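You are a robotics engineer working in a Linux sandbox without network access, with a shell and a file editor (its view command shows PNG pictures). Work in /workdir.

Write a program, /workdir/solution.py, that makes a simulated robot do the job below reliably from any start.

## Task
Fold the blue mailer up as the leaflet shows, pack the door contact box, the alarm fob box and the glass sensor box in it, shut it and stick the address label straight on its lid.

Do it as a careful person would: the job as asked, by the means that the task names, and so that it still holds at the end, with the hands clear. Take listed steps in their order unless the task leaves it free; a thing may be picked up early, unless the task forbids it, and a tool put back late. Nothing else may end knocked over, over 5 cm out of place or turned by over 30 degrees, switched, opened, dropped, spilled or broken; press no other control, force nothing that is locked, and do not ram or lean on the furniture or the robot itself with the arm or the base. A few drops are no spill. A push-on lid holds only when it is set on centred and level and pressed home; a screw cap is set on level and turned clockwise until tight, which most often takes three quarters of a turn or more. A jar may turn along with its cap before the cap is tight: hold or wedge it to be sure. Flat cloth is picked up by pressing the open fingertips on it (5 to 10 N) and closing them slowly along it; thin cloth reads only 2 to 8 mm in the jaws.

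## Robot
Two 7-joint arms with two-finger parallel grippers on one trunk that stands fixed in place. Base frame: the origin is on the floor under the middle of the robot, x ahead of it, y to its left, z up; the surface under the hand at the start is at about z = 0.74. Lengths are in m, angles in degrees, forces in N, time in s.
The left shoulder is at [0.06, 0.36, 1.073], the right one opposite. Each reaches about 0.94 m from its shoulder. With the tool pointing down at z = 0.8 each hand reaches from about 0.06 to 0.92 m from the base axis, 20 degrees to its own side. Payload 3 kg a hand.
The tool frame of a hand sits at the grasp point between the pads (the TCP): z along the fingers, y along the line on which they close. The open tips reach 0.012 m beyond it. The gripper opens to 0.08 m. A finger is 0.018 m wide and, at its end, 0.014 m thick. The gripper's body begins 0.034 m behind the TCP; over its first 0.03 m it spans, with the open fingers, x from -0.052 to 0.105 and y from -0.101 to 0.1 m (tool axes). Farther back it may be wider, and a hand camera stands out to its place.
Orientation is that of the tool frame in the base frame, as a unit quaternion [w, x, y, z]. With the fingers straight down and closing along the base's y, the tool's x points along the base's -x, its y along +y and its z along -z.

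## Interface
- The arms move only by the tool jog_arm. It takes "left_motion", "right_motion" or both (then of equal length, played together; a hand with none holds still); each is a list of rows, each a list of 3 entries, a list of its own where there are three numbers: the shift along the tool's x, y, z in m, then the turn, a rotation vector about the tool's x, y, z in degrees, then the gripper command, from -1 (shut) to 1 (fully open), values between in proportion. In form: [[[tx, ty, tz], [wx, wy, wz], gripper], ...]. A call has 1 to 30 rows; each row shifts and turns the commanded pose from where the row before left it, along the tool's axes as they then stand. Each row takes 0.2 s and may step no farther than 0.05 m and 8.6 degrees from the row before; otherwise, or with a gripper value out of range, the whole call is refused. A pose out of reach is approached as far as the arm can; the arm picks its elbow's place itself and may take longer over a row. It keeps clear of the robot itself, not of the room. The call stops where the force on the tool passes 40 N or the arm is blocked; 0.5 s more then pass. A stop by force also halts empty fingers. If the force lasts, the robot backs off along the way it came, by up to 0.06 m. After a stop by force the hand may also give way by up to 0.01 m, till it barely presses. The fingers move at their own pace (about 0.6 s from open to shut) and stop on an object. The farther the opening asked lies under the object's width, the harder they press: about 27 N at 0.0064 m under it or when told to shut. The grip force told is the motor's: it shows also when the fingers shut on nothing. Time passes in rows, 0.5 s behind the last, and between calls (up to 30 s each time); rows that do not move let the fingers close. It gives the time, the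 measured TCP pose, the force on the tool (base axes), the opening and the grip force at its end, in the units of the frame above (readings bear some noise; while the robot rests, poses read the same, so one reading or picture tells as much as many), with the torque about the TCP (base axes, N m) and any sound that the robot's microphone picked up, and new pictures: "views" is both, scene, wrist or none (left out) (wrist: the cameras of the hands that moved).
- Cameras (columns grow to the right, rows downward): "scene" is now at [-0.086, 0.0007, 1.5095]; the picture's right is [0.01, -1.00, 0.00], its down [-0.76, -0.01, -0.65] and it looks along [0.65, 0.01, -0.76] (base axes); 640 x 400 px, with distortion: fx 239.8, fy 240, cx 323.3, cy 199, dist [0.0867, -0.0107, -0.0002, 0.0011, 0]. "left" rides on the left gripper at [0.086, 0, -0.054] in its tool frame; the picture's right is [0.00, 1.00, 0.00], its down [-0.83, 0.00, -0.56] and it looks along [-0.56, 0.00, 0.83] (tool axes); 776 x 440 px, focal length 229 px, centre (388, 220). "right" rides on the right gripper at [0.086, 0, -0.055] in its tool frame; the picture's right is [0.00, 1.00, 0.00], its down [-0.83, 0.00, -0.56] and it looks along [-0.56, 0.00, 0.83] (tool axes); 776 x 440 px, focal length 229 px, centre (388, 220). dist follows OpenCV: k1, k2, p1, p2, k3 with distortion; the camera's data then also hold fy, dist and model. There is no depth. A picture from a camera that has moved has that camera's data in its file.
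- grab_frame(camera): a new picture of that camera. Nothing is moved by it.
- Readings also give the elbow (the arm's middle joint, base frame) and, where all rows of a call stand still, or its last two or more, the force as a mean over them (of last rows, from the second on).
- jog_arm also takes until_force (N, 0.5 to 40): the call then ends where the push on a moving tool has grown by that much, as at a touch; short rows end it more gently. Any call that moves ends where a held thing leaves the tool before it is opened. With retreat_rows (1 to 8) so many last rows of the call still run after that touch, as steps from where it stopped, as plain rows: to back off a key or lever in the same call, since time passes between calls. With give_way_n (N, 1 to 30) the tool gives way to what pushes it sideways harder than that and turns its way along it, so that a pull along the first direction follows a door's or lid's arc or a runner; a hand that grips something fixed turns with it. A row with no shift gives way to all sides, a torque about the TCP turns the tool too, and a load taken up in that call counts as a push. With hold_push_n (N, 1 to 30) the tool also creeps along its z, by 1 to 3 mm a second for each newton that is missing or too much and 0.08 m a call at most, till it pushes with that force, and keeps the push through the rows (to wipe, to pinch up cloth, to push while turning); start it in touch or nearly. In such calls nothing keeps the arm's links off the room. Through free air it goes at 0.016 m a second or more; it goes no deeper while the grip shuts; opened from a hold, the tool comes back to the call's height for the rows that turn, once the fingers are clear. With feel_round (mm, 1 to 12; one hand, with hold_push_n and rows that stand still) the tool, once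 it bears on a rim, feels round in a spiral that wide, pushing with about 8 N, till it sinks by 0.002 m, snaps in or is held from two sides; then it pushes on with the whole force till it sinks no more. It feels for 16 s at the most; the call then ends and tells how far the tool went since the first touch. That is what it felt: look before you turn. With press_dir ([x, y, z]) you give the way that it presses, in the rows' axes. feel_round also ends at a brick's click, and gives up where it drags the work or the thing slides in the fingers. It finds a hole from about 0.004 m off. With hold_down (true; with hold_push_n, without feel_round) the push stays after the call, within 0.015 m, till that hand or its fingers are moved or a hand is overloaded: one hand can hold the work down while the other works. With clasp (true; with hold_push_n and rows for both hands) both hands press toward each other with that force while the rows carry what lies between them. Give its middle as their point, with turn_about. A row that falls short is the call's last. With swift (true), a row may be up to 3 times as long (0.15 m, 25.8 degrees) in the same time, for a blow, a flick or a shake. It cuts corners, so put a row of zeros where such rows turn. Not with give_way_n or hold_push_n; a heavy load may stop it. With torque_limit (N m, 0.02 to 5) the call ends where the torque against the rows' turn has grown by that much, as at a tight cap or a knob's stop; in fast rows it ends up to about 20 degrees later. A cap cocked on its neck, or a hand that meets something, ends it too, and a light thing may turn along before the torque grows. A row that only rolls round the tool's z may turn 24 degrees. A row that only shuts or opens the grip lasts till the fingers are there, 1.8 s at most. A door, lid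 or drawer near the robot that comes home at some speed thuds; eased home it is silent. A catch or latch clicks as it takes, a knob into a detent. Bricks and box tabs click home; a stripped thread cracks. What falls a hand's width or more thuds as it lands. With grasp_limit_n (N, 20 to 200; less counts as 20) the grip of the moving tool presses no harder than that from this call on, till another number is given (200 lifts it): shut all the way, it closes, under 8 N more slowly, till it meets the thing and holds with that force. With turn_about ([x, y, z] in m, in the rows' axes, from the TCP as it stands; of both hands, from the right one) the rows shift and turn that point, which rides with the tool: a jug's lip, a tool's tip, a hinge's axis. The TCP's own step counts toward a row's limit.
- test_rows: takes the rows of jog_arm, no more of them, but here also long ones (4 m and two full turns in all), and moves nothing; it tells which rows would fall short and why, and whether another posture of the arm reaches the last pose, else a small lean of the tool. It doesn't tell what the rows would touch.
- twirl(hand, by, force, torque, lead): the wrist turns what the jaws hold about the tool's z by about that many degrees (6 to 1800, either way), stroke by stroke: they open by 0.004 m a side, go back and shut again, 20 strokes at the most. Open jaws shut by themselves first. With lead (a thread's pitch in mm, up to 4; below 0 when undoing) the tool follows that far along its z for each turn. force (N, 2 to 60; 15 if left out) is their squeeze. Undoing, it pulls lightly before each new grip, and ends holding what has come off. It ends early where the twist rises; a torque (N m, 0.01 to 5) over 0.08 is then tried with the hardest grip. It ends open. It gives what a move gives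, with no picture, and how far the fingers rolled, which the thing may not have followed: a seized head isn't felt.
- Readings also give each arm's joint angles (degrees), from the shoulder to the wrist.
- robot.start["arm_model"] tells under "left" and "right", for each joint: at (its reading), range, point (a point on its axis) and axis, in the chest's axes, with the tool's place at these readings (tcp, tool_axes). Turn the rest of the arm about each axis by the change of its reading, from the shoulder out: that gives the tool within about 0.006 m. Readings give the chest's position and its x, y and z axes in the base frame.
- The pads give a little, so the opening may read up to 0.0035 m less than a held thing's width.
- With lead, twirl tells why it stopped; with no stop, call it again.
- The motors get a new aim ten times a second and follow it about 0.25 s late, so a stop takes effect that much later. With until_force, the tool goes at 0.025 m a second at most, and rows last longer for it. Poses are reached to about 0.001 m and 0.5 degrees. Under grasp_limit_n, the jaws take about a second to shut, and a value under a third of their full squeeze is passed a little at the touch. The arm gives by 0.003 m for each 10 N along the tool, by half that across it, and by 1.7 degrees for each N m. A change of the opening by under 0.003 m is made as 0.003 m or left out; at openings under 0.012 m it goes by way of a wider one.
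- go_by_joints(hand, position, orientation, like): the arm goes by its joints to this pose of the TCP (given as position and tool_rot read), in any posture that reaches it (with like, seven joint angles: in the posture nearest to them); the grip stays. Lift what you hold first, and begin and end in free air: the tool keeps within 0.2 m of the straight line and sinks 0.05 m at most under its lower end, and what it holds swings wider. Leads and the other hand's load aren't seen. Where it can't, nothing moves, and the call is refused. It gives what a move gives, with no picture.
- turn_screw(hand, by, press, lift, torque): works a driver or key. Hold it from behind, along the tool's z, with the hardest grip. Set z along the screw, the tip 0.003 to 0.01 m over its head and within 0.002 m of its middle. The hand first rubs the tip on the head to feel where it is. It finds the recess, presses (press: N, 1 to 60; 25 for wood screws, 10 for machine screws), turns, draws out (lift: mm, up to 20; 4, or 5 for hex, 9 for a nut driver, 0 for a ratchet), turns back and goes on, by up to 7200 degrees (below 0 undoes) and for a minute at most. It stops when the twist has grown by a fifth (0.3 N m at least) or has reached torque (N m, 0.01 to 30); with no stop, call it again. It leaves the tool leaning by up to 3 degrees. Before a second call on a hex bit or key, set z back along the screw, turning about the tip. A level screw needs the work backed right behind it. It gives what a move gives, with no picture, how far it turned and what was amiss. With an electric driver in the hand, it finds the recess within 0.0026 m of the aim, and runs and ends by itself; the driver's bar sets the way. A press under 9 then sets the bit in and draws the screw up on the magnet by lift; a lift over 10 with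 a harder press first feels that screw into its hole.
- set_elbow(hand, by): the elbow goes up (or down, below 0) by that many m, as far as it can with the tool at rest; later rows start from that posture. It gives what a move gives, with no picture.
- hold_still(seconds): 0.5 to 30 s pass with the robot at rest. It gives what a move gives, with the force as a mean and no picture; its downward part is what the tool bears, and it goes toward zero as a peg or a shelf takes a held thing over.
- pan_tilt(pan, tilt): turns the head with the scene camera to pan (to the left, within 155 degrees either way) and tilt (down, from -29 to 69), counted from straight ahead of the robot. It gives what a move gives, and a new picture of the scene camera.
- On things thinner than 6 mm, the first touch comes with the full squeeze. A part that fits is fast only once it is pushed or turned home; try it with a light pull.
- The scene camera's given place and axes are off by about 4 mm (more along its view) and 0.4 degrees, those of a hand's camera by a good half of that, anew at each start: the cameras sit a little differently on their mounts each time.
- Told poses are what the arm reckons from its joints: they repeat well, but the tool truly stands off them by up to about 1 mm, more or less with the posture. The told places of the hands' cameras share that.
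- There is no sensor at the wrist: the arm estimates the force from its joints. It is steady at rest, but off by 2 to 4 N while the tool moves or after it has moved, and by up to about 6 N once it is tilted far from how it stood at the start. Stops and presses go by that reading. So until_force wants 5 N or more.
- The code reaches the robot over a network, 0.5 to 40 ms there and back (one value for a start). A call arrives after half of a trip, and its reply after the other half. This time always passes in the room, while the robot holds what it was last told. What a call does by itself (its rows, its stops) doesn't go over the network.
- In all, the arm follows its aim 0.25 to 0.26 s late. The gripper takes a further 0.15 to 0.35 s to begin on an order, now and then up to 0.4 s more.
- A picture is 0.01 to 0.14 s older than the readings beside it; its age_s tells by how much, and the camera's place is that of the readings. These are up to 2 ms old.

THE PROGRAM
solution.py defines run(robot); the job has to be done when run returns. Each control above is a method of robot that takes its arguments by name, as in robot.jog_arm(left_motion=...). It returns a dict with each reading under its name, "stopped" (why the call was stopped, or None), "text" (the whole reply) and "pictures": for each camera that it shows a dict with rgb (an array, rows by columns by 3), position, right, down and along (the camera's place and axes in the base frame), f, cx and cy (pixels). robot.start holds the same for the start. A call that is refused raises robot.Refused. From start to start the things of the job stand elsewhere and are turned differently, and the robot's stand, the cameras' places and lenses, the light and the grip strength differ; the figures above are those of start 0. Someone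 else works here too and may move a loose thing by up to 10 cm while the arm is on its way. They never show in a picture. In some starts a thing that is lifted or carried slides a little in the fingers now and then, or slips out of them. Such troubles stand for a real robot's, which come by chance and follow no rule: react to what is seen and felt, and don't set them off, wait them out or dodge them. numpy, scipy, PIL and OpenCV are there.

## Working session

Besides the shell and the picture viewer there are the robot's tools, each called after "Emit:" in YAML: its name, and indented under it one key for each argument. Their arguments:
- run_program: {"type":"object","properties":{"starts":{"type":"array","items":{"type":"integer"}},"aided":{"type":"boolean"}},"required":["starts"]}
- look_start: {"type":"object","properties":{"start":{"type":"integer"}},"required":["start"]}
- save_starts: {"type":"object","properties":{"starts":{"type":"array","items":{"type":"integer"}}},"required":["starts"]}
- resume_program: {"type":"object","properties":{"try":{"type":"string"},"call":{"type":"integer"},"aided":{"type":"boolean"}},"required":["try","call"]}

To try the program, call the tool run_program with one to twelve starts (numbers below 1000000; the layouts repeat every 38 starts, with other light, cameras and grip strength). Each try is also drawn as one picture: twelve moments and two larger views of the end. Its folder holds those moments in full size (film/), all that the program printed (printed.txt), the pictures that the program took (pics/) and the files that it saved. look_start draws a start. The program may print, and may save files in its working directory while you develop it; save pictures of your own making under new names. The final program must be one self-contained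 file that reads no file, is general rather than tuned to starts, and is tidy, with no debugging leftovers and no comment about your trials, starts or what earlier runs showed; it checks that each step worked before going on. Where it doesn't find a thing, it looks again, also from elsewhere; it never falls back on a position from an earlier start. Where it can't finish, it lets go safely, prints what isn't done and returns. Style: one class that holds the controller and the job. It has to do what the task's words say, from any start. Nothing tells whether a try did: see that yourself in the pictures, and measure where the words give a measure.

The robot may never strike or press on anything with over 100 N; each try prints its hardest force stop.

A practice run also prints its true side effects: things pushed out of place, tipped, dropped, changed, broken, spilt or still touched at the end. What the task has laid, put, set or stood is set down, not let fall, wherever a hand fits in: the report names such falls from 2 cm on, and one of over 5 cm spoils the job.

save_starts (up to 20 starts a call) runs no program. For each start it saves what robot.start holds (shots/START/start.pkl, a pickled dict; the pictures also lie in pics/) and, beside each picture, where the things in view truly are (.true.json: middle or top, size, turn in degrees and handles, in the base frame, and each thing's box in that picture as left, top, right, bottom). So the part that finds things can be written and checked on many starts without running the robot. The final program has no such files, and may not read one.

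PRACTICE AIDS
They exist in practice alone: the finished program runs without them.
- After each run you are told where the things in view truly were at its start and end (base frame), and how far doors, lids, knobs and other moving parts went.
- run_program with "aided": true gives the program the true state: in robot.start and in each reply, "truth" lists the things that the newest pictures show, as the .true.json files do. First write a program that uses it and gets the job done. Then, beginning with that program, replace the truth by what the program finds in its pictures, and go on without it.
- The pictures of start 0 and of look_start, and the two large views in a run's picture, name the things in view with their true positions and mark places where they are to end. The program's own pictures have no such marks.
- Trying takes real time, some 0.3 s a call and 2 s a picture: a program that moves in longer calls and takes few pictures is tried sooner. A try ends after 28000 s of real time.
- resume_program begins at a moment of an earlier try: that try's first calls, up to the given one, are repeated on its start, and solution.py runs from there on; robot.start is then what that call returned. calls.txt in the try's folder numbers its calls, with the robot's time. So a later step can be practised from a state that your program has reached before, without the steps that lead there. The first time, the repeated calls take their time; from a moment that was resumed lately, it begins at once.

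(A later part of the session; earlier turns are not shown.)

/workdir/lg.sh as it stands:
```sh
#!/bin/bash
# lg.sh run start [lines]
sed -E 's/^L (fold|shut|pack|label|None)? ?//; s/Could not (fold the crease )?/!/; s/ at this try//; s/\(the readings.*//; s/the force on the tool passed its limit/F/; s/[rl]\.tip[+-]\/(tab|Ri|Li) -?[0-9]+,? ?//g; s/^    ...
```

Emit:
run_program:
  starts: [50,58,59,55,52,49]
  aided: true

```text
start 50: the program ran to its end; ended at 841 s after 372 calls; force stops 4, the hardest at 40 N; side effects: none; picture: runs/071_start50/film.png
truly, at the start (base frame, m): blue mailer middle [0.468, -0.073, 0.741], turned -90.0 degrees; door contact box middle [0.514, 0.309, 0.753], turned 4.0 degrees; blue mailer inside top [0.472, -0.073, 0.743], turned -90.0 degrees; alarm fob box middle [0.505, 0.387, 0.752], turned 7.0 degrees; glass sensor box middle [0.496, 0.464, 0.753], turned 10.0 degrees; address label middle [0.395, -0.405, 0.815], turned -70.0 degrees; blue mailer right lid wing middle [0.655, -0.182, 0.741], turned to 0.0 degrees (shut 90.0, open 0.0); blue mailer right back ear middle [0.561, -0.19, 0.741], turned to 0.0 degrees (shut 90.0, open 0.0); blue mailer lid middle [0.656, -0.074, 0.741], turned to -0.0 degrees (shut 90.0, open 0.0); blue mailer back wall middle [0.563, -0.074, 0.741], turned to -0.0 degrees (shut 90.0, open 0.0); blue mailer left inner wall middle [0.469, 0.133, 0.741], turned to 0.0 degrees (shut 90.0, open 0.0); blue mailer tuck flap middle [0.745, -0.074, 0.741], turned to -0.0 degrees (shut 90.0, open 0.0); blue mailer left wall top middle [0.469, 0.094, 0.741], turned to 0.0 degrees (shut 90.0, open 0.0); yellow pick tray middle [0.505, 0.387, 0.746], turned 7.0 degrees;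 blue mailer right outer wall middle [0.468, -0.202, 0.741], turned to -0.0 degrees (shut 90.0, open 0.0); blue mailer right wall top middle [0.468, -0.241, 0.741], turned to 0.0 degrees (shut 90.0, open 0.0)
truly, at the end (base frame, m): blue mailer middle [0.464, 0.083, 0.741], turned -90.0 degrees; door contact box middle [0.514, 0.309, 0.753], turned 4.0 degrees; blue mailer inside top [0.468, 0.083, 0.743], turned -90.0 degrees; alarm fob box middle [0.505, 0.387, 0.752], turned 7.0 degrees; glass sensor box middle [0.496, 0.464, 0.753], turned 10.0 degrees; address label middle [0.395, -0.405, 0.815], turned -70.0 degrees; blue mailer right lid wing middle [0.547, -0.026, 0.865], turned to 0.2 degrees (shut 90.0, open 0.0); blue mailer left lid wing middle [0.548, 0.191, 0.865], turned to -3.8 degrees (shut 90.0, open 0.0); blue mailer tuck flap middle [0.582, 0.083, 0.947], turned to 0.1 degrees (shut 90.0, open 0.0); blue mailer right wall top middle [0.464, -0.007, 0.813], turned to 83.0 degrees (shut 90.0, open 0.0); blue mailer left wall top middle [0.464, 0.173, 0.812], turned to 93.9 degrees (shut 90.0, open 0.0); blue mailer lid middle [0.547, 0.083, 0.865], turned to -22.5 degrees (shut 90.0, open 0.0); blue mailer left outer wall middle [0.464, 0.176, 0.777], turned to 89.6 degrees (shut 90.0, open 0.0); blue mailer right outer wall middle [0.464, -0.011, 0.777], turned to 89.6 degrees (shut 90.0, open 0.0); blue mailer right inner wall middle [0.464, -0.004, 0.778], turned to 96.4 degrees (shut 90.0, open 0.0); blue mailer left inner wall middle [0.464, 0.169, 0.777], turned to 85.5 degrees (shut 90.0, open 0.0)
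truly, parts that move: blue mailer right lid wing turns from 90 (shut) to 0 (open) degrees: 0 at the start, 0 to 0.3 on the way, 0.2 at the end; blue mailer right back ear turns from 90 (shut) to 0 (open) degrees: 0 at the start, -52.8 to 155.8 on the way, 89.5 at the end; blue mailer lid turns from 90 (shut) to 0 (open) degrees: -0 at the start, -62.3 to 5.1 on the way, -22.5 at the end; blue mailer back wall turns from 90 (shut) to 0 (open) degrees: -0 at the start, -0.1 to 89.5 on the way, 89.3 at the end; blue mailer left inner wall turns from 90 (shut) to 0 (open) degrees: 0 at the start, 0 to 123.6 on the way, 85.5 at the end; blue mailer tuck flap turns from 90 (shut) to 0 (open) degrees: -0 at the start, -0 to 0.2 on the way, 0.1 at the end; blue mailer left wall top turns from 90 (shut) to 0 (open) degrees: 0 at the start, 0 to 94.3 on the way, 93.9 at the end; blue mailer right outer wall turns from 90 (shut) to 0 (open) degrees: -0 at the start, -4.3 to 90.4 on the way, 89.6 at the end

start 58: the program ran to its end; ended at 587 s after 224 calls; force stops 0; side effects: none; picture: runs/071_start58/film.png
truly, at the start (base frame, m): blue mailer middle [0.535, 0.03, 0.741], turned -110.0 degrees; door contact box middle [0.527, 0.359, 0.753], turned 14.0 degrees; blue mailer inside top [0.539, 0.029, 0.743], turned -110.0 degrees; alarm fob box middle [0.504, 0.434, 0.752], turned 17.0 degrees; glass sensor box middle [0.481, 0.508, 0.753], turned 20.0 degrees; address label middle [0.562, -0.26, 0.815], turned -107.0 degrees; yellow pick tray middle [0.504, 0.434, 0.746], turned 17.0 degrees; blue mailer left front ear middle [0.487, 0.171, 0.741], turned to -0.0 degrees (shut 90.0, open 0.0); blue mailer right front ear middle [0.408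, -0.048, 0.741], turned to -0.0 degrees (shut 90.0, open 0.0); blue mailer left inner wall middle [0.605, 0.224, 0.741], turned to 0.0 degrees (shut 90.0, open 0.0); blue mailer right outer wall middle [0.492, -0.091, 0.741], turned to -0.0 degrees (shut 90.0, open 0.0); blue mailer left wall top middle [0.592, 0.188, 0.741], turned to 0.0 degrees (shut 90.0, open 0.0); blue mailer right wall top middle [0.479, -0.128, 0.741], turned to 0.0 degrees (shut 90.0, open 0.0); blue mailer right inner wall middle [0.466, -0.164, 0.741], turned to 0.0 degrees (shut 90.0, open 0.0); blue mailer front wall middle [0.447, 0.062, 0.741], turned to 0.0 degrees (shut 90.0, open 0.0); blue mailer left outer wall middle [0.579, 0.152, 0.741], turned to -0.0 degrees (shut 90.0, open 0.0)
truly, at the end (base frame, m): blue mailer middle [0.416, -0.032, 0.757], turned -90.0 degrees; door contact box middle [0.527, 0.359, 0.753], turned 14.0 degrees; blue mailer inside top [0.42, -0.032, 0.759], turned -90.0 degrees; alarm fob box middle [0.504, 0.434, 0.752], turned 17.0 degrees; glass sensor box middle [0.481, 0.508, 0.753], turned 20.0 degrees; address label middle [0.562, -0.26, 0.815], turned -107.0 degrees; blue mailer right lid wing middle [0.523, -0.128, 0.881], turned to 0.1 degrees (shut 90.0, open 0.0); blue mailer left lid wing middle [0.526, 0.088, 0.856], turned to -4.1 degrees (shut 90.0, open 0.0); blue mailer tuck flap middle [0.584, -0.013, 0.935], turned to 0.1 degrees (shut 90.0, open 0.0); blue mailer lid middle [0.524, -0.02, 0.869], turned to -32.7 degrees (shut 90.0, open 0.0); blue mailer right back ear middle [0.491, -0.142, 0.801], turned to -26.3 degrees (shut 90.0, open 0.0); blue mailer right front ear middle [0.347, -0.143, 0.803], turned to -12.7 degrees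 (shut 90.0, open 0.0); blue mailer left back ear middle [0.49, 0.085, 0.776], turned to -20.0 degrees (shut 90.0, open 0.0); blue mailer left front ear middle [0.355, 0.088, 0.778], turned to 1.6 degrees (shut 90.0, open 0.0); blue mailer right outer wall middle [0.415, -0.158, 0.755], turned to -26.2 degrees (shut 90.0, open 0.0); blue mailer back wall middle [0.48, -0.028, 0.792], turned to 80.9 degrees (shut 90.0, open 0.0)
truly, parts that move: blue mailer left front ear turns from 90 (shut) to 0 (open) degrees: -0 at the start, -30.1 to 8.5 on the way, 1.6 at the end; blue mailer right front ear turns from 90 (shut) to 0 (open) degrees: -0 at the start, -30.1 to -0 on the way, -12.7 at the end; blue mailer left inner wall turns from 90 (shut) to 0 (open) degrees: 0 at the start, 0 to 7.4 on the way, 1.9 at the end; blue mailer right outer wall turns from 90 (shut) to 0 (open) degrees: -0 at the start, -72 to 0.2 on the way, -26.2 at the end; blue mailer left wall top turns from 90 (shut) to 0 (open) degrees: 0 at the start, 0 to 7.9 on the way, 2.1 at the end; blue mailer right wall top turns from 90 (shut) to 0 (open) degrees: 0 at the start, -0.2 to 16.5 on the way, 2.9 at the end; blue mailer right inner wall turns from 90 (shut) to 0 (open) degrees: 0 at the start, 0 to 42.3 on the way, 17.4 at the end; blue mailer front wall turns from 90 (shut) to 0 (open) degrees: 0 at the start, 0 to 147.8 on the way, 84.7 at the end

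start 59: the program ran to its end; ended at 1137 s after 471 calls; force stops 2, the hardest at 41 N; side effects: none; picture: runs/071_start59/film.png
truly, at the start (base frame, m): blue mailer middle [0.37, -0.011, 0.741], turned -80.0 degrees; door contact box middle [0.486, 0.494, 0.753], turned 133.0 degrees; blue mailer inside top [0.374, -0.01, 0.743], turned -80.0 degrees; alarm fob box middle [0.432, 0.438, 0.752], turned 136.0 degrees; glass sensor box middle [0.379, 0.381, 0.753], turned 140.0 degrees; address label middle [0.465, -0.321, 0.815], turned -116.0 degrees; blue mailer tuck flap middle [0.642, 0.039, 0.741], turned to -0.0 degrees (shut 90.0, open 0.0); yellow pick tray middle [0.432, 0.438, 0.746], turned 136.0 degrees; blue mailer lid middle [0.555, 0.023, 0.741], turned to -0.0 degrees (shut 90.0, open 0.0); blue mailer right lid wing middle [0.574, -0.084, 0.741], turned to 0.0 degrees (shut 90.0, open 0.0); mailer leaflet middle [0.879, 0.061, 0.873], turned -104.0 degrees; blue mailer left lid wing middle [0.535, 0.129, 0.741], turned to 0.0 degrees (shut 90.0, open 0.0); blue mailer back wall middle [0.463, 0.006, 0.741], turned to -0.0 degrees (shut 90.0, open 0.0); blue mailer right back ear middle [0.483, -0.109, 0.741], turned to 0.0 degrees (shut 90.0, open 0.0); blue mailer left back ear middle [0.441, 0.12, 0.741], turned to 0.0 degrees (shut 90.0, open 0.0); orange t-shirt middle [0.761, 0.519, 0.785], its own corners (two of the hem, then the upper outer ends) [[0.805, 0.618, 0.742], [0.785, 0.585, 0.741], [0.721, 0.615, 0.77], [0.736, 0.616, 0.744]], the middle of its top edge [0.739, 0.46, 0.818], 12% lying open
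truly, at the end (base frame, m): address label middle [0.45, 0.164, 0.823], turned -90.0 degrees; blue mailer right wall top middle [0.453, 0.074, 0.812], turned to 93.0 degrees (shut 90.0, open 0.0); blue mailer left wall top middle [0.448, 0.255, 0.812], turned to 92.8 degrees (shut 90.0, open 0.0); blue mailer right lid wing middle [0.45, 0.082, 0.794], turned to 89.0 degrees (shut 90.0, open 0.0); blue mailer left lid wing middle [0.446, 0.247, 0.794], turned to 89.2 degrees (shut 90.0, open 0.0); blue mailer lid middle [0.452, 0.165, 0.821], turned to 81.1 degrees (shut 90.0, open 0.0); blue mailer right outer wall middle [0.453, 0.071, 0.777], turned to 89.6 degrees (shut 90.0, open 0.0); blue mailer left outer wall middle [0.448, 0.258, 0.777], turned to 89.6 degrees (shut 90.0, open 0.0); blue mailer tuck flap middle [0.395, 0.163, 0.797], turned to 97.4 degrees (shut 90.0, open 0.0); blue mailer front wall middle [0.391, 0.163, 0.777], turned to 89.4 degrees (shut 90.0, open 0.0); blue mailer back wall middle [0.509, 0.166, 0.777], turned to 90.8 degrees (shut 90.0, open 0.0); yellow pick tray middle [0.432, 0.438, 0.746], turned 136.0 degrees; label feeder middle [0.499, -0.337, 0.777], turned -116.0 degrees
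truly, parts that move: blue mailer tuck flap turns from 90 (shut) to 0 (open) degrees: -0 at the start, -1.3 to 158.4 on the way, 97.4 at the end; blue mailer lid turns from 90 (shut) to 0 (open) degrees: -0 at the start, -67.3 to 91.5 on the way, 81.1 at the end; blue mailer right lid wing turns from 90 (shut) to 0 (open) degrees: 0 at the start, 0 to 157 on the way, 89 at the end; blue mailer left lid wing turns from 90 (shut) to 0 (open) degrees: 0 at the start, -25.7 to 157.2 on the way, 89.2 at the end; blue mailer back wall turns from 90 (shut) to 0 (open) degrees: -0 at the start, -0 to 91.1 on the way, 90.8 at the end; blue mailer right back ear turns from 90 (shut) to 0 (open) degrees: 0 at the start, -50.8 to 153.1 on the way, 89.5 at the end; blue mailer left back ear turns from 90 (shut) to 0 (open) degrees: 0 at the start, -50.8 to 165.1 on the way, 89.5 at the end; blue mailer right wall top turns from 90 (shut) to 0 (open) degrees: 0 at the start, -0.1 to 94.2 on the way, 93 at the end

start 55: the program ran to its end; ended at 1112 s after 448 calls; force stops 0; side effects: none; picture: runs/071_start55/film.png
truly, at the start (base frame, m): blue mailer middle [0.597, -0.14, 0.741], turned -111.0 degrees; door contact box middle [0.644, 0.242, 0.753], turned 43.0 degrees; blue mailer inside top [0.601, -0.141, 0.743], turned -111.0 degrees; alarm fob box middle [0.587, 0.296, 0.752], turned 46.0 degrees; glass sensor box middle [0.531, 0.35, 0.753], turned 49.0 degrees; address label middle [0.647, -0.49, 0.815], turned -83.0 degrees; yellow pick tray middle [0.587, 0.296, 0.746], turned 46.0 degrees; blue mailer right outer wall middle [0.551, -0.26, 0.741], turned to -0.0 degrees (shut 90.0, open 0.0); blue mailer right wall top middle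 [0.537, -0.297, 0.741], turned to 0.0 degrees (shut 90.0, open 0.0); blue mailer right back ear middle [0.642, -0.282, 0.741], turned to 0.0 degrees (shut 90.0, open 0.0); blue mailer right inner wall middle [0.523, -0.332, 0.741], turned to 0.0 degrees (shut 90.0, open 0.0); blue mailer right front ear middle [0.468, -0.215, 0.741], turned to -0.0 degrees (shut 90.0, open 0.0); blue mailer back wall middle [0.686, -0.174, 0.741], turned to -0.0 degrees (shut 90.0, open 0.0); blue mailer right lid wing middle [0.733, -0.309, 0.741], turned to 0.0 degrees (shut 90.0, open 0.0); blue mailer front wall middle [0.509, -0.106, 0.741], turned to 0.0 degrees (shut 90.0, open 0.0); label feeder middle [0.685, -0.486, 0.777], turned -83.0 degrees
truly, at the end (base frame, m): blue mailer middle [0.534, 0.034, 0.741], turned -102.0 degrees; door contact box middle [0.54, 0.091, 0.752], turned -9.0 degrees; alarm fob box middle [0.526, -0.015, 0.751], turned -10.0 degrees; glass sensor box middle [0.535, 0.04, 0.752], turned -10.0 degrees; address label middle [0.647, -0.49, 0.815], turned -83.0 degrees; blue mailer tuck flap middle [0.465, 0.048, 0.871], turned to 40.0 degrees (shut 90.0, open 0.0); blue mailer right lid wing middle [0.512, -0.046, 0.822], turned to 88.7 degrees (shut 90.0, open 0.0); blue mailer left lid wing middle [0.546, 0.115, 0.822], turned to 88.5 degrees (shut 90.0, open 0.0); blue mailer right wall top middle [0.515, -0.055, 0.812], turned to 94.1 degrees (shut 90.0, open 0.0); blue mailer left wall top middle [0.552, 0.122, 0.812], turned to 92.9 degrees (shut 90.0, open 0.0); blue mailer lid middle [0.544, 0.032, 0.844], turned to 56.2 degrees (shut 90.0, open 0.0); blue mailer right outer wall middle [0.515, -0.058, 0.777], turned to 89.6 degrees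 (shut 90.0, open 0.0); blue mailer left outer wall middle [0.553, 0.125, 0.777], turned to 89.6 degrees (shut 90.0, open 0.0); blue mailer front wall middle [0.477, 0.046, 0.777], turned to 90.7 degrees (shut 90.0, open 0.0); blue mailer back wall middle [0.591, 0.022, 0.777], turned to 90.8 degrees (shut 90.0, open 0.0); yellow pick tray middle [0.587, 0.296, 0.746], turned 46.0 degrees
truly, parts that move: blue mailer right outer wall turns from 90 (shut) to 0 (open) degrees: -0 at the start, -5.4 to 90.4 on the way, 89.6 at the end; blue mailer right wall top turns from 90 (shut) to 0 (open) degrees: 0 at the start, -0.2 to 94.9 on the way, 94.1 at the end; blue mailer right back ear turns from 90 (shut) to 0 (open) degrees: 0 at the start, -41 to 151.3 on the way, 89.5 at the end; blue mailer right inner wall turns from 90 (shut) to 0 (open) degrees: 0 at the start, 0 to 133.5 on the way, 85.3 at the end; blue mailer right front ear turns from 90 (shut) to 0 (open) degrees: -0 at the start, -22.7 to 152.7 on the way, 89.5 at the end; blue mailer back wall turns from 90 (shut) to 0 (open) degrees: -0 at the start, -0 to 91.1 on the way, 90.8 at the end; blue mailer right lid wing turns from 90 (shut) to 0 (open) degrees: 0 at the start, 0 to 157.1 on the way, 88.7 at the end; blue mailer front wall turns from 90 (shut) to 0 (open) degrees: 0 at the start, 0 to 144.9 on the way, 90.7 at the end

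start 52: the program ran to its end; ended at 102 s after 54 calls; force stops 0; side effects: none; picture: runs/071_start52/film.png
truly, at the start (base frame, m): blue mailer middle [0.558, -0.049, 0.741], turned -60.0 degrees; door contact box middle [0.498, 0.456, 0.753], turned -162.0 degrees; blue mailer inside top [0.561, -0.047, 0.743], turned -60.0 degrees; alarm fob box middle [0.527, 0.383, 0.752], turned -159.0 degrees; glass sensor box middle [0.555, 0.311, 0.753], turned -156.0 degrees; address label middle [0.593, -0.39, 0.815], turned -85.0 degrees; blue mailer front wall middle [0.476, -0.096, 0.741], turned to 0.0 degrees (shut 90.0, open 0.0); blue mailer left front ear middle [0.418, 0.005, 0.741], turned to -0.0 degrees (shut 90.0, open 0.0); blue mailer left outer wall middle [0.492, 0.063, 0.741], turned to -0.0 degrees (shut 90.0, open 0.0); blue mailer right front ear middle [0.536, -0.196, 0.741], turned to -0.0 degrees (shut 90.0, open 0.0); blue mailer left wall top middle [0.473, 0.096, 0.741], turned to 0.0 degrees (shut 90.0, open 0.0); blue mailer right outer wall middle [0.623, -0.16, 0.741], turned to -0.0 degrees (shut 90.0, open 0.0); blue mailer back wall middle [0.639, -0.001, 0.741], turned to -0.0 degrees (shut 90.0, open 0.0); yellow pick tray middle [0.527, 0.383, 0.746], turned -159.0 degrees; blue mailer left back ear middle [0.579, 0.099, 0.741], turned to 0.0 degrees (shut 90.0, open 0.0); blue mailer left inner wall middle [0.453, 0.129, 0.741], turned to 0.0 degrees (shut 90.0, open 0.0)
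truly, at the end (base frame, m): blue mailer middle [0.555, -0.05, 0.741], turned -60.0 degrees; door contact box middle [0.498, 0.456, 0.753], turned -162.0 degrees; blue mailer inside top [0.559, -0.047, 0.743], turned -60.0 degrees; alarm fob box middle [0.527, 0.383, 0.752], turned -159.0 degrees; glass sensor box middle [0.555, 0.311, 0.753], turned -156.0 degrees; address label middle [0.593, -0.39, 0.815], turned -85.0 degrees; blue mailer right front ear middle [0.533, -0.197, 0.742], turned to 0.0 degrees (shut 90.0, open 0.0); blue mailer left back ear middle [0.577, 0.098, 0.742], turned to 0.0 degrees (shut 90.0, open 0.0); blue mailer right outer wall middle [0.62, -0.161, 0.742], turned to 0.0 degrees (shut 90.0, open 0.0); blue mailer left outer wall middle [0.49, 0.062, 0.742], turned to 0.0 degrees (shut 90.0, open 0.0); blue mailer right wall top middle [0.64, -0.195, 0.742], turned to -0.0 degrees (shut 90.0, open 0.0); blue mailer left wall top middle [0.471, 0.095, 0.742], turned to -0.0 degrees (shut 90.0, open 0.0); blue mailer right inner wall middle [0.659, -0.228, 0.742], turned to -0.0 degrees (shut 90.0, open 0.0); blue mailer left inner wall middle [0.451, 0.129, 0.742], turned to -0.0 degrees (shut 90.0, open 0.0); blue mailer left lid wing middle [0.663, 0.139, 0.742], turned to 0.0 degrees (shut 90.0, open 0.0); blue mailer front wall middle [0.474, -0.097, 0.742], turned to 0.0 degrees (shut 90.0, open 0.0)
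truly, parts that move: blue mailer front wall turns from 90 (shut) to 0 (open) degrees: 0 at the start, 0 to 0 on the way, 0 at the end; blue mailer left front ear turns from 90 (shut) to 0 (open) degrees: -0 at the start, -0 to -0 on the way, -0 at the end; blue mailer left outer wall turns from 90 (shut) to 0 (open) degrees: -0 at the start, -0 to -0 on the way, 0 at the end; blue mailer right front ear turns from 90 (shut) to 0 (open) degrees: -0 at the start, -0 to -0 on the way, 0 at the end; blue mailer left wall top turns from 90 (shut) to 0 (open) degrees: 0 at the start, 0 to 0 on the way, -0 at the end; blue mailer right outer wall turns from 90 (shut) to 0 (open) degrees: -0 at the start, -0 to -0 on the way, 0 at the end; blue mailer back wall turns from 90 (shut) to 0 (open) degrees: -0 at the start, -0 to -0 on the way, 0 at the end; blue mailer left back ear turns from 90 (shut) to 0 (open) degrees: 0 at the start, 0 to 0 on the way, 0 at the end

start 49: the program ran to its end; ended at 947 s after 366 calls; force stops 0; side effects: none; picture: runs/071_start49/film.png
truly, at the start (base frame, m): blue mailer middle [0.558, -0.083, 0.741], turned -122.0 degrees; door contact box middle [0.723, 0.266, 0.753], turned 3.0 degrees; blue mailer inside top [0.561, -0.085, 0.743], turned -122.0 degrees; alarm fob box middle [0.714, 0.343, 0.752], turned 7.0 degrees; glass sensor box middle [0.705, 0.421, 0.753], turned 10.0 degrees; address label middle [0.581, -0.433, 0.815], turned -87.0 degrees; blue mailer right lid wing middle [0.659, -0.274, 0.741], turned to 0.0 degrees (shut 90.0, open 0.0); label feeder middle [0.619, -0.431, 0.777], turned -87.0 degrees; blue mailer right back ear middle [0.575, -0.231, 0.741], turned to 0.0 degrees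 (shut 90.0, open 0.0); blue mailer lid middle [0.717, -0.182, 0.741], turned to -0.0 degrees (shut 90.0, open 0.0); blue mailer left front ear middle [0.54, 0.065, 0.741], turned to -0.0 degrees (shut 90.0, open 0.0); blue mailer back wall middle [0.638, -0.133, 0.741], turned to -0.0 degrees (shut 90.0, open 0.0); yellow pick tray middle [0.714, 0.343, 0.746], turned 7.0 degrees; blue mailer right outer wall middle [0.49, -0.192, 0.741], turned to -0.0 degrees (shut 90.0, open 0.0); blue mailer right wall top middle [0.469, -0.225, 0.741], turned to -0.0 degrees (shut 90.0, open 0.0); blue mailer right inner wall middle [0.449, -0.257, 0.741], turned to 0.0 degrees (shut 90.0, open 0.0)
truly, at the end (base frame, m): address label middle [0.581, -0.433, 0.815], turned -87.0 degrees; blue mailer left wall top middle [0.482, 0.161, 0.812], turned to 93.0 degrees (shut 90.0, open 0.0); blue mailer right wall top middle [0.491, -0.019, 0.812], turned to 91.3 degrees (shut 90.0, open 0.0); blue mailer left lid wing middle [0.478, 0.153, 0.799], turned to 90.3 degrees (shut 90.0, open 0.0); blue mailer right lid wing middle [0.487, -0.011, 0.799], turned to 89.8 degrees (shut 90.0, open 0.0); blue mailer lid middle [0.488, 0.071, 0.825], turned to 77.0 degrees (shut 90.0, open 0.0); blue mailer left outer wall middle [0.481, 0.165, 0.777], turned to 89.6 degrees (shut 90.0, open 0.0); blue mailer right outer wall middle [0.491, -0.022, 0.777], turned to 89.6 degrees (shut 90.0, open 0.0); blue mailer tuck flap middle [0.431, 0.068, 0.805], turned to 100.2 degrees (shut 90.0, open 0.0); blue mailer back wall middle [0.545, 0.074, 0.777], turned to 90.8 degrees (shut 90.0, open 0.0); blue mailer front wall middle [0.427, 0.068, 0.777], turned to 89.4 degrees (shut 90.0, open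 0.0); yellow pick tray middle [0.715, 0.342, 0.746], turned 7.0 degrees
truly, parts that move: blue mailer right lid wing turns from 90 (shut) to 0 (open) degrees: 0 at the start, 0 to 158.4 on the way, 89.8 at the end; blue mailer right back ear turns from 90 (shut) to 0 (open) degrees: 0 at the start, -46.3 to 153.8 on the way, 89.5 at the end; blue mailer lid turns from 90 (shut) to 0 (open) degrees: -0 at the start, -68.7 to 91.5 on the way, 77 at the end; blue mailer left front ear turns from 90 (shut) to 0 (open) degrees: -0 at the start, -27.9 to 163.1 on the way, 89.5 at the end; blue mailer back wall turns from 90 (shut) to 0 (open) degrees: -0 at the start, -0 to 91.1 on the way, 90.8 at the end; blue mailer right outer wall turns from 90 (shut) to 0 (open) degrees: -0 at the start, -6.9 to 90.4 on the way, 89.6 at the end; blue mailer right wall top turns from 90 (shut) to 0 (open) degrees: -0 at the start, -0.2 to 92.5 on the way, 91.3 at the end; blue mailer right inner wall turns from 90 (shut) to 0 (open) degrees: 0 at the start, 0 to 133 on the way, 88.1 at the end
```

```bash
cd /workdir; echo ---52; ./lg.sh 071 52 8; echo ---58; ./lg.sh 071 58 200 | sed -E 's/ r\[.*//' | head -48 | cut -c1-150
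```

```text
---52
!front: a pose is out of reach
at c46 [] M[-0.8 1.2 0.2] l[115.5 32 268.4] f[-2 1 -1] w60 r[-44.8 18 8] f[2 -2 26] w0
   ~ r.tip+/0 0, r.tip-/0 0 l[23,-1,5,130,27,42,-75] r[39,60,-15,72,12,85,-8]
> 47 [('back_off', 563)] the right forearm leant on something, up to 14 N
c54 1.00 e[-1.1 1.9 0.2] F0/0 Rf-1/0 Lf-1/-0
TROUBLE could not fold the crease front [101, 5, 754, 701, 690]
at c54 [] M[-1.1 1.9 0.2] l[129.1 76.7 299.6] f[1 -1 0] w80 r[-129.8 -74.8 299] f[1 1 -2] w78
   ~  l[20,-1,1,126,31,49,-88] r[29,-5,-18,130,29,53,-96]
---58
survey c6 [536 31 -110] 336 e[-1.4 0.2 0.3] tray[-0.7 -5.9 0] lab[-2 4.3 0.4]
c28 0.94 e[-1.1 -0.2 0.5] F87/85 Rf-14/-13 Lf-14/-13
make_room c36 0.99 e[-1 -0.1 -0.1] at[430 5 -90]
swing:808 c56 [Lf-13 Rf-13 F84 B40 L2 Lw43] M[-0.7 -1 -0.2] l[110.5 153.2 118.1] f[1 2 -3] w3
swing:808 c57 [B30 Lw40] M[-0.7 -2 -0.2] l[111.7 175.3 97.4] f[3 3 1] w3
swing:808 c64 [L5 Lw12] M[-1.7 2 -1.2] l[119.9 93.1 145.4] f[1 5 0] w3
swing:808 c65 [L-60 Lw-14] M[-1.7 3 -1.2] l[120.1 48.9 124.9] f[4 3 5] w3
swing:808 c66 [L-62] M[-1.7 3 -1.2] l[120.1 47.2 122.7] f[4 3 4] w3
raise_back:855 c67 [Lw-17] M[-1.7 3 -1.2] l[119.2 40.1 122.3] f[2 3 5] w3
raise_back:855 c68 [Rb-2 Lb-2 L-60] M[-1.7 3 -1.2] l[119 31.4 122] f[3 1 7] w3
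raise_back:855 c69 [Rb-5 Lb-5 L-58] M[-1.7 3 -1.2] l[119 22.4 122] f[3 2 8] w3
raise_back:855 c70 [Rb-10 Lb-10] M[-1.7 3 -1.2] l[119.3 14 120.9] f[3 2 12] w3
raise_back:855 c71 [Rb-17 Lb-17] M[-1.7 3 -1.2] l[119 4.7 119.4] f[3 2 14] w3
raise_back:855 c72 [Ro-2 Rb-23 Lb-23] M[-1.7 3 -1.2] l[119.3 -3.8 117.2] f[3 2 16] w3
raise_back:855 c73 [Rb-30 Lb-30] M[-1.7 3 -1.2] l[119.8 -12.9 114] f[5 0 20] w3
raise_back:855 c74 [Rb-40 Lb-40] M[-1.7 3 -1.2] l[119.8 -21.3 110.5] f[6 -2 22] w3
swing:808 c76 [Ro0 Rb-26 Lb-26 L-26 Lw-25] M[-1.7 2 -1.2] l[116.8 51.1 142.6] f[3 0 1] w3
swing:808 c77 [L-18 Lw-9] M[-1.7 1 -0.2] l[119.9 96.9 141.8] f[3 2 1] w3
raise_back:860 c78 [B86 Lw-4] M[-1.7 1 -0.2] l[118.9 96.6 140.7] f[-1 2 0] w40
raise_back:861 c79 [] M[-1.7 1 -0.2] l[184.3 114.3 159.7] f[1 3 -1] w40
c82 0.96 e[1 1.6 0.6] B86/86 L-18/-18 Rb-13/-26 Rw-1/0 Lb-27/-26 Lw-4/-4
make_room c93 0.93 e[-1.4 0.7 0.4] Rb-13/-24 at[401 -9 -90]
c106 0.55 e[2.3 -1.1 -0.1] B69/79 L-20/-34 Ro0/-25 Ri0/15 Rb-12/-24 Lb-23/-20
make_room c117 0.57 e[-9.8 0.6 0] B74/79 L-22/-33 Ro0/-22 Ri0/15 Rb-10/-24 Lb-28/-21 at[411 2 -90]
make_room c125 0.53 e[-8.9 0.5 -0.3] L-24/-32 Ro0/-20 Ri0/15 Rb-11/-24 Lb-29/-21 at[415 -11 -90]
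pin c129 0.61 e[-9.9 0.8 -0.3] B73/79 L-21/-32 Ro0/-21 Ri0/13 Rb-9/-24 Lf-18/-13 Lb-31/-21
c138 0.60 e[-13.6 0.2 0.5] B77/84 L-19/-33 Ro0/-21 Ri0/13 Rb-7/-24 Lf-19/-13 Lb88/-20
c151 0.53 e[-7.8 0.4 0.7] F85/85 B77/82 L-23/-33 Ro0/-20 Ri0/16 Rb-10/-26 Rw9/0 Lf88/2 Lb88/-20
make_room c160 0.57 e[-8.8 0.2 -0.3] L-25/-33 Ro0/-20 Ri0/16 Rb-10/-26 Rw11/0 Lf88/2 Lb89/-20 at[414 -9 -90]
pin c169 0.53 e[-9.1 0.3 -0.3] L-25/-33 Ro0/-22 Ri0/16 Rb-10/-26 Rw11/0 Lf88/2 Lb89/-20
!outer-: the finger has missed the edge of the card
at c172 [Lf2 Ro-22 Rt2 Ri16 Lo2 B81 Lb-20 L-33] M[-9.1 0.3 -0.3] l[245.4 -1.2 0.5] f[0 -1 1] w0
   ~ l[11,21,4,156,-18,3,32]
c177 0.62 e[-9.8 -0.6 -0.5] F83/85 B77/81 L-24/-33 Ro0/-22 Ri0/16 Rb-10/-26 Rw11/0 Lo-4/2 Lt1/2 Li1/1 Lf8/2 Lb-17/-20
pin c181 0.55 e[-8.4 1.1 0] L-23/-33 Ro0/-22 Ri0/15 Rb-9/-26 Rw12/0 Lo-4/2 Lf8/2
!outer-: the finger has missed the edge of the card
at c184 [Lt2] M[-8.4 1.1 0] l[246.4 0.2 1] f[0 0 1] w0
   ~ l[13,21,3,156,-17,4,34]
c192 0.58 e[-11.7 -0.4 -0.6] F89/85 B76/81 L-22/-33 Ro0/-27 Ri0/18 Rf-19/-13 Rb-10/-26 Rw13/0 Lo-5/2 Lt1/2 Li1/2 Lf8/2 Lb-13/-20
pin c196 0.56 e[-11.9 -0.2 -0.5] B76/81 L-22/-33 Ro0/-27 Ri0/17 Rf-19/-13 Rb-9/-26 Rw15/0 Lo-3/2 Lf8/2 Lb-13/-20
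!outer-: the finger has missed the edge of the card
at c199 [Li2 Ro-27 Ri17] M[-11.9 -0.2 -0.5] l[246.2 0.7 0.9] f[0 -1 0] w0
   ~ l[14,21,2,156,-15,4,31]
c207 0.57 e[-12.1 -0.6 -0.6] F90/85 B74/81 L-20/-33 Ro0/-27 Ri0/19 Rf-25/-13 Rb-10/-26 Rw14/0 Lo-5/2 Lt1/2 Li1/2 Lf-2/2 Lb-9/-20
pin c216 0.60 e[-13 -0.5 -0.8] F90/85 B74/81 L-20/-33 Ro0/-27 Ri0/17 Rf-23/-13 Rb-10/-26 Rw15/0 Lo-5/2 Lf-5/2 Lb-13/-20
!outer-: the finger has missed the edge of the card
at c219 [] M[-13 -0.5 -0.8] l[245.8 -0.1 0.8] f[0 0 0] w0
   ~ l[15,21,2,156,-14,3,30]
```

```bash
cd /workdir; for s in 50 59 55 49; do echo ---$s; ./lg.sh 071 $s 400 | grep -v '^swing\|^raise_back\|^squeeze\|^tuck\|^take_label\|^stick_label\|^   ~\|^survey' | sed -E 's/ r\[.*//; s/ (Lt80|Li100|Rt80|Ri100)\/[0-9]+//g; s/ e\[[^]]*\]//' | cut -c1-125 | awk '{printf "%s | ", $0} END {print ""}' | cut -c1-3300; done
```

```text
---50
c28 0.97 F88/85 Rf-15/-14 Lf-15/-14 | !make room: stopped in row 14 (left hand): F at 40 N  | at c31 [Rf-14 Lf-14 F90] M[27.2 22.7 -1.3] l[39.7 -60.2 44.1] f[0 1 0] w2 | make_room c36 1.00 at[441 -37 -92] | c83 0.98 B85/85 L-18/-18 Rb-14/-25 Rw-2/0 Lb-26/-25 Lw3/-4 | c92 0.97 B73/73 Rb-16/-25 Lb88/92 | !front ear-: stopped in row 17 (left hand): F at 40 N  | at c93 [B73 Ro-2 Lb92 Lf-12] M[-0.7 0.4 0.8] l[138 -95.1 52.9] f[1 1 0] w0 | c101 0.95 F75/73 Lf-13/-12 | c114 0.99 F72/71 Lf88/91 | c119 0.96 F85/85 | c124 0.95 B80/80 | > 157 [('latch', 947)] heard: click, click | c164 0.93 F96/88 B88/88 Lo95/90 Lf88/90 Lb90/90 | make_room c175 0.94 at[464 80 -90] | c188 0.96 B88/90 Rb88/87 | c196 0.94 F88/90 Rf88/86 | !outer+: stopped in row 5 (left hand): F at 40 N  | at c225 [Rb90 B90 Li86 Lt93 Ro90 Rt69 Ri111 Lo90 Rf90 Lb90 Lf90 F90] M[0.7 0.4 0.1] | c234 0.90 F88/90 B88/89 Ro63/51 Rt53/48 Ri99/69 Rf90/87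 Rb90/87 | make_room c242 0.92 Ri97/69 at[464 81 -90] | > 277 [('latch', 947)] heard: click, click | !outer+: stopped in row 3 (right hand): F at 40 N  | at c277 [L-23 Rt84 Ri96] M[-0.2 -1.1 0.1] | c286 0.97 F88/90 B88/89 Ro87/90 Rf90/90 Rb90/90 | c288 0.94 | !pack the door contact box: the door contact box does not stay in sight | at c306 [] M[0.1 1.2 0.3] l[-1 0.3 298.6] f[0 0 1] w78 | c309 0.93 | !pack the door contact box: the door contact box does not stay in sight | at c327 [] M[-0 1.2 0.3] l[-0.3 -1.5 297.9] f[0 1 1] w78 | c330 0.95 | !pack the door contact box: the door contact box does not stay in sight | at c348 [] M[0.1 1 0.2] l[0.3 -1.2 297.9] f[0 -1 0] w78 | c351 0.95 | !pack the door contact box: the door contact box does not stay in sight | at c369 [] M[0.2 1.7 0.3] l[-0 -0.6 298.5] f[0 1 0] w78 | c372 0.95 | TROUBLE could not pack the door contact box [101, 5, 970, 690] | at c372 [] M[0 1.4 0.3] l[150.2 1.1 298.6] f[0 0 0] w78 | 
---59
c28 0.99 F87/86 Rf-18/-17 Lf-18/-17 | make_room c37 1.00 at[365 -15 -90] | make_room c45 0.99 at[345 -16 -90] | c91 1.00 B84/85 L-21/-17 Rb-12/-24 Rw-4/0 Lb-25/-24 Lw5/-4 | make_room c102 0.95 Rb-15/-24 at[452 -0 -90] | c115 0.93 B72/72 Rb-19/-24 Lb88/91 | c124 0.98 F74/74 Lf88/91 | c129 0.95 F86/86 | c134 0.95 B79/79 | > 172 [('wait', 501)] heard: click, click | c178 0.89 F86/88 B88/88 Lo95/90 Lf90/90 Lb90/90 | make_room c189 0.97 at[467 131 -90] | c202 0.97 B88/89 Rb88/86 | c210 1.00 F88/90 Rf88/86 | !outer+: stopped in row 3 (left hand): F at 41 N  | at c220 [L-22 B89 Rb89 Lb90 Rt9 Ri126 Ro87 Lt84 Lo90 Li96 F90 Rf89 Lf90] M[4.2 0.6 0] | c228 0.99 F88/90 B88/89 Ro50/85 Rt-35/2 Ri97/66 Rf90/86 Rb89/86 | !outer+: stopped in row 13 (left hand): F at 40 N  | at c235 [Rt7 Ri116 Ro84] M[6.6 0.7 -0.3] | c244 0.96 F88/90 B88/89 Ro52/82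 Rt-34/1 Ri97/66 Rf90/86 Rb89/86 | > 275 [('latch', 947)] heard: click, click | c282 0.98 F88/90 B88/89 Ro87/90 Rf90/90 Rb90/90 | c287 0.96 | A door c291 [488 495 -137] | put c297 0.91 | c304 0.96 | A alarm c308 [434 438 -134] | !pack the alarm fob box: a finger has met something beside the alarm fob box | at c310 [Rt79 Ri100 Ro90 Lt93 Li86] M[-1.4 0.6 -0.2] l[0.7 -6.9 21.2] f[1 0 0] w64 | c315 0.96 | A alarm c319 [472 473 -135] | put c325 0.91 | c332 0.97 | A glass c336 [380 382 -130] | put c342 0.93 | c349 0.96 | c365 0.94 L-21/-24 Rw89/88 | c381 0.94 L-21/-24 Lw88/89 | c395 0.99 L-27/-30 T60/54 | c411 0.87 L91/91 T90/88 | A addre c416 [466 -320 -115] | c438 0.83 L92/81 T90/97 | !stick the label on: the label is not in sight | at c446 [T97 L81] M[-1.1 0.6 0.1] | c449 0.84 L93/81 T90/97 | !stick the label on: the label is not in sight | at c457 [] M[-1.3 0.3 0.1] | c460 0.81 L94/81 T90/97 | !stick the label on: the label is not in sight | at c468 [] M[-1.2 0.4 0] | c471 0.80 L95/81 T90/97 | TROUBLE could not stick the label on [101, 5, 1119, 690] | at c471 [] M[-1.3 0.9 0] | 
---55
c28 0.85 F83/83 Rf-7/-8 Lf-3/-8 | make_room c37 0.97 at[458 -100 -90] | c83 0.87 B83/81 L-16/-13 Rb-13/-18 Rw-2/0 Lb-18/-18 Lw-4/-4 | c92 0.89 B70/70 Lb88/91 | c101 0.94 F72/72 Lf88/89 | c106 0.91 F84/83 | c111 0.97 B79/79 | > 146 [('latch', 947)] heard: click, click | c152 0.98 F88/88 B87/88 Lo90/90 Lf90/90 Lb90/90 | make_room c164 0.97 at[471 51 -90] | c177 1.00 B88/88 Rb88/84 | c186 1.00 F88/90 Rf88/85 | > 215 [('latch', 947)] heard: click, click | c222 0.84 F88/90 B88/89 Ro94/90 Rf90/90 Rb90/90 | c227 0.94 | A door c231 [643 245 -47] | put c237 0.96 | c244 0.98 | A alarm c248 [587 299 -44] | !pack the alarm fob box: the alarm fob box is not in the hand | at c253 [Ro90 Rt80 Rb90 Ri100 Rf90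 B90 F90 Lf90 Lo90 Lt93 Li86 L-17 Lb90 Lw0] M[-0.8 0.6 -0.1] l[-0.1 -6.4 110] f[-2 0 -2] w0 | c258 0.98 | A alarm c262 [584 298 -43] | put c268 0.94 | c275 0.97 | A glass c279 [530 352 -41] | put c285 0.95 | c293 0.98 | make_room c301 0.94 at[450 51 -89] | make_room c309 0.94 at[469 49 -90] | c325 0.94 L-18/-20 Rw94/89 | c341 0.92 L-17/-19 Lw88/88 | c356 0.97 L-28/-30 T54/55 | c372 0.90 L49/48 T72/73 | c391 0.90 L55/52 T65/68 | > 397 [('squeeze', 1050)] left hand out of reach, approached as far as the arm can: row 16 (row 16: joint 6 at its end (1 is  | !lid: a pose is out of reach | at c397 [] M[-0.1 -1.5 -0.3] l[40.5 -43 132.3] f[-3 0 -1] w63 | c405 0.90 L45/43 T84/86 | c424 0.92 L57/54 T65/68 | c430 0.85 L58/55 T47/50 | c436 0.92 L58/55 T44/47 | c442 0.89 L59/56 T41/45 | c448 0.89 L59/56 T38/40 | TROUBLE could not fold the crease lid [101, 5, 1028, 701, 690] | at c448 [L56 T40] M[-0.4 -2 0.3] l[146.7 -43.8 298.9] f[0 1 -4] w79 | 
---49
c29 0.95 F84/85 Rf-7/-12 Lf-0/-12 | make_room c37 0.97 Rf-7/-12 Lf-0/-12 at[497 -52 -90] | c82 0.94 B85/82 L-19/-16 Rf-7/-12 Rb-13/-21 Rw-2/0 Lf-0/-12 Lb-21/-21 Lw-5/-4 | c91 0.95 B73/71 Rf-7/-12 Rb-14/-21 Lf-0/-12 Lb88/93 | c100 0.95 F73/72 Lf88/92 Lb88/93 | c105 0.96 F85/85 Lb87/93 | c110 0.88 B87/86 | > 142 [('latch', 947)] heard: click, click | c148 0.90 F97/88 B88/88 Lo90/90 Lf87/90 Lb90/90 | make_room c160 0.96 at[502 81 -90] | c173 0.96 B88/90 Rb88/86 | c181 0.95 F88/90 Rf88/86 | > 214 [('latch', 947)] heard: click, click | c220 0.98 F88/90 B88/90 Ro88/90 Rf90/90 Rb90/90 | c225 0.92 | A door c229 [724 263 -87] | > 230 [('pick', 995)] the left forearm leant on something, up to 10 N | put c235 0.81 | c243 0.89 | A alarm c247 [715 341 -83] | put c253 0.84 | c261 0.90 | A glass c265 [706 418 -80] | put c271 0.86 Rw5/0 | c279 0.91 | c295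 0.92 L-21/-23 Rw98/90 | c311 0.84 L-20/-22 Lw92/90 | c326 0.88 L-27/-31 T58/55 Rw97/90 | c341 0.82 L63/59 T99/106 Rw97/90 | c347 0.88 L77/74 T90/98 Rw98/90 | c353 0.89 L79/76 T90/98 Rw98/90 | c360 0.88 L80/77 T90/98 Rw98/90 | c366 0.84 L80/77 T90/98 Rw98/90 | TROUBLE could not fold the crease lid [101, 5, 1028, 701, 690] | at c366 [L77 T98] M[0.7 1 -0.6] l[150.2 5.7 298.6] f[1 -2 1] w78 | 
```

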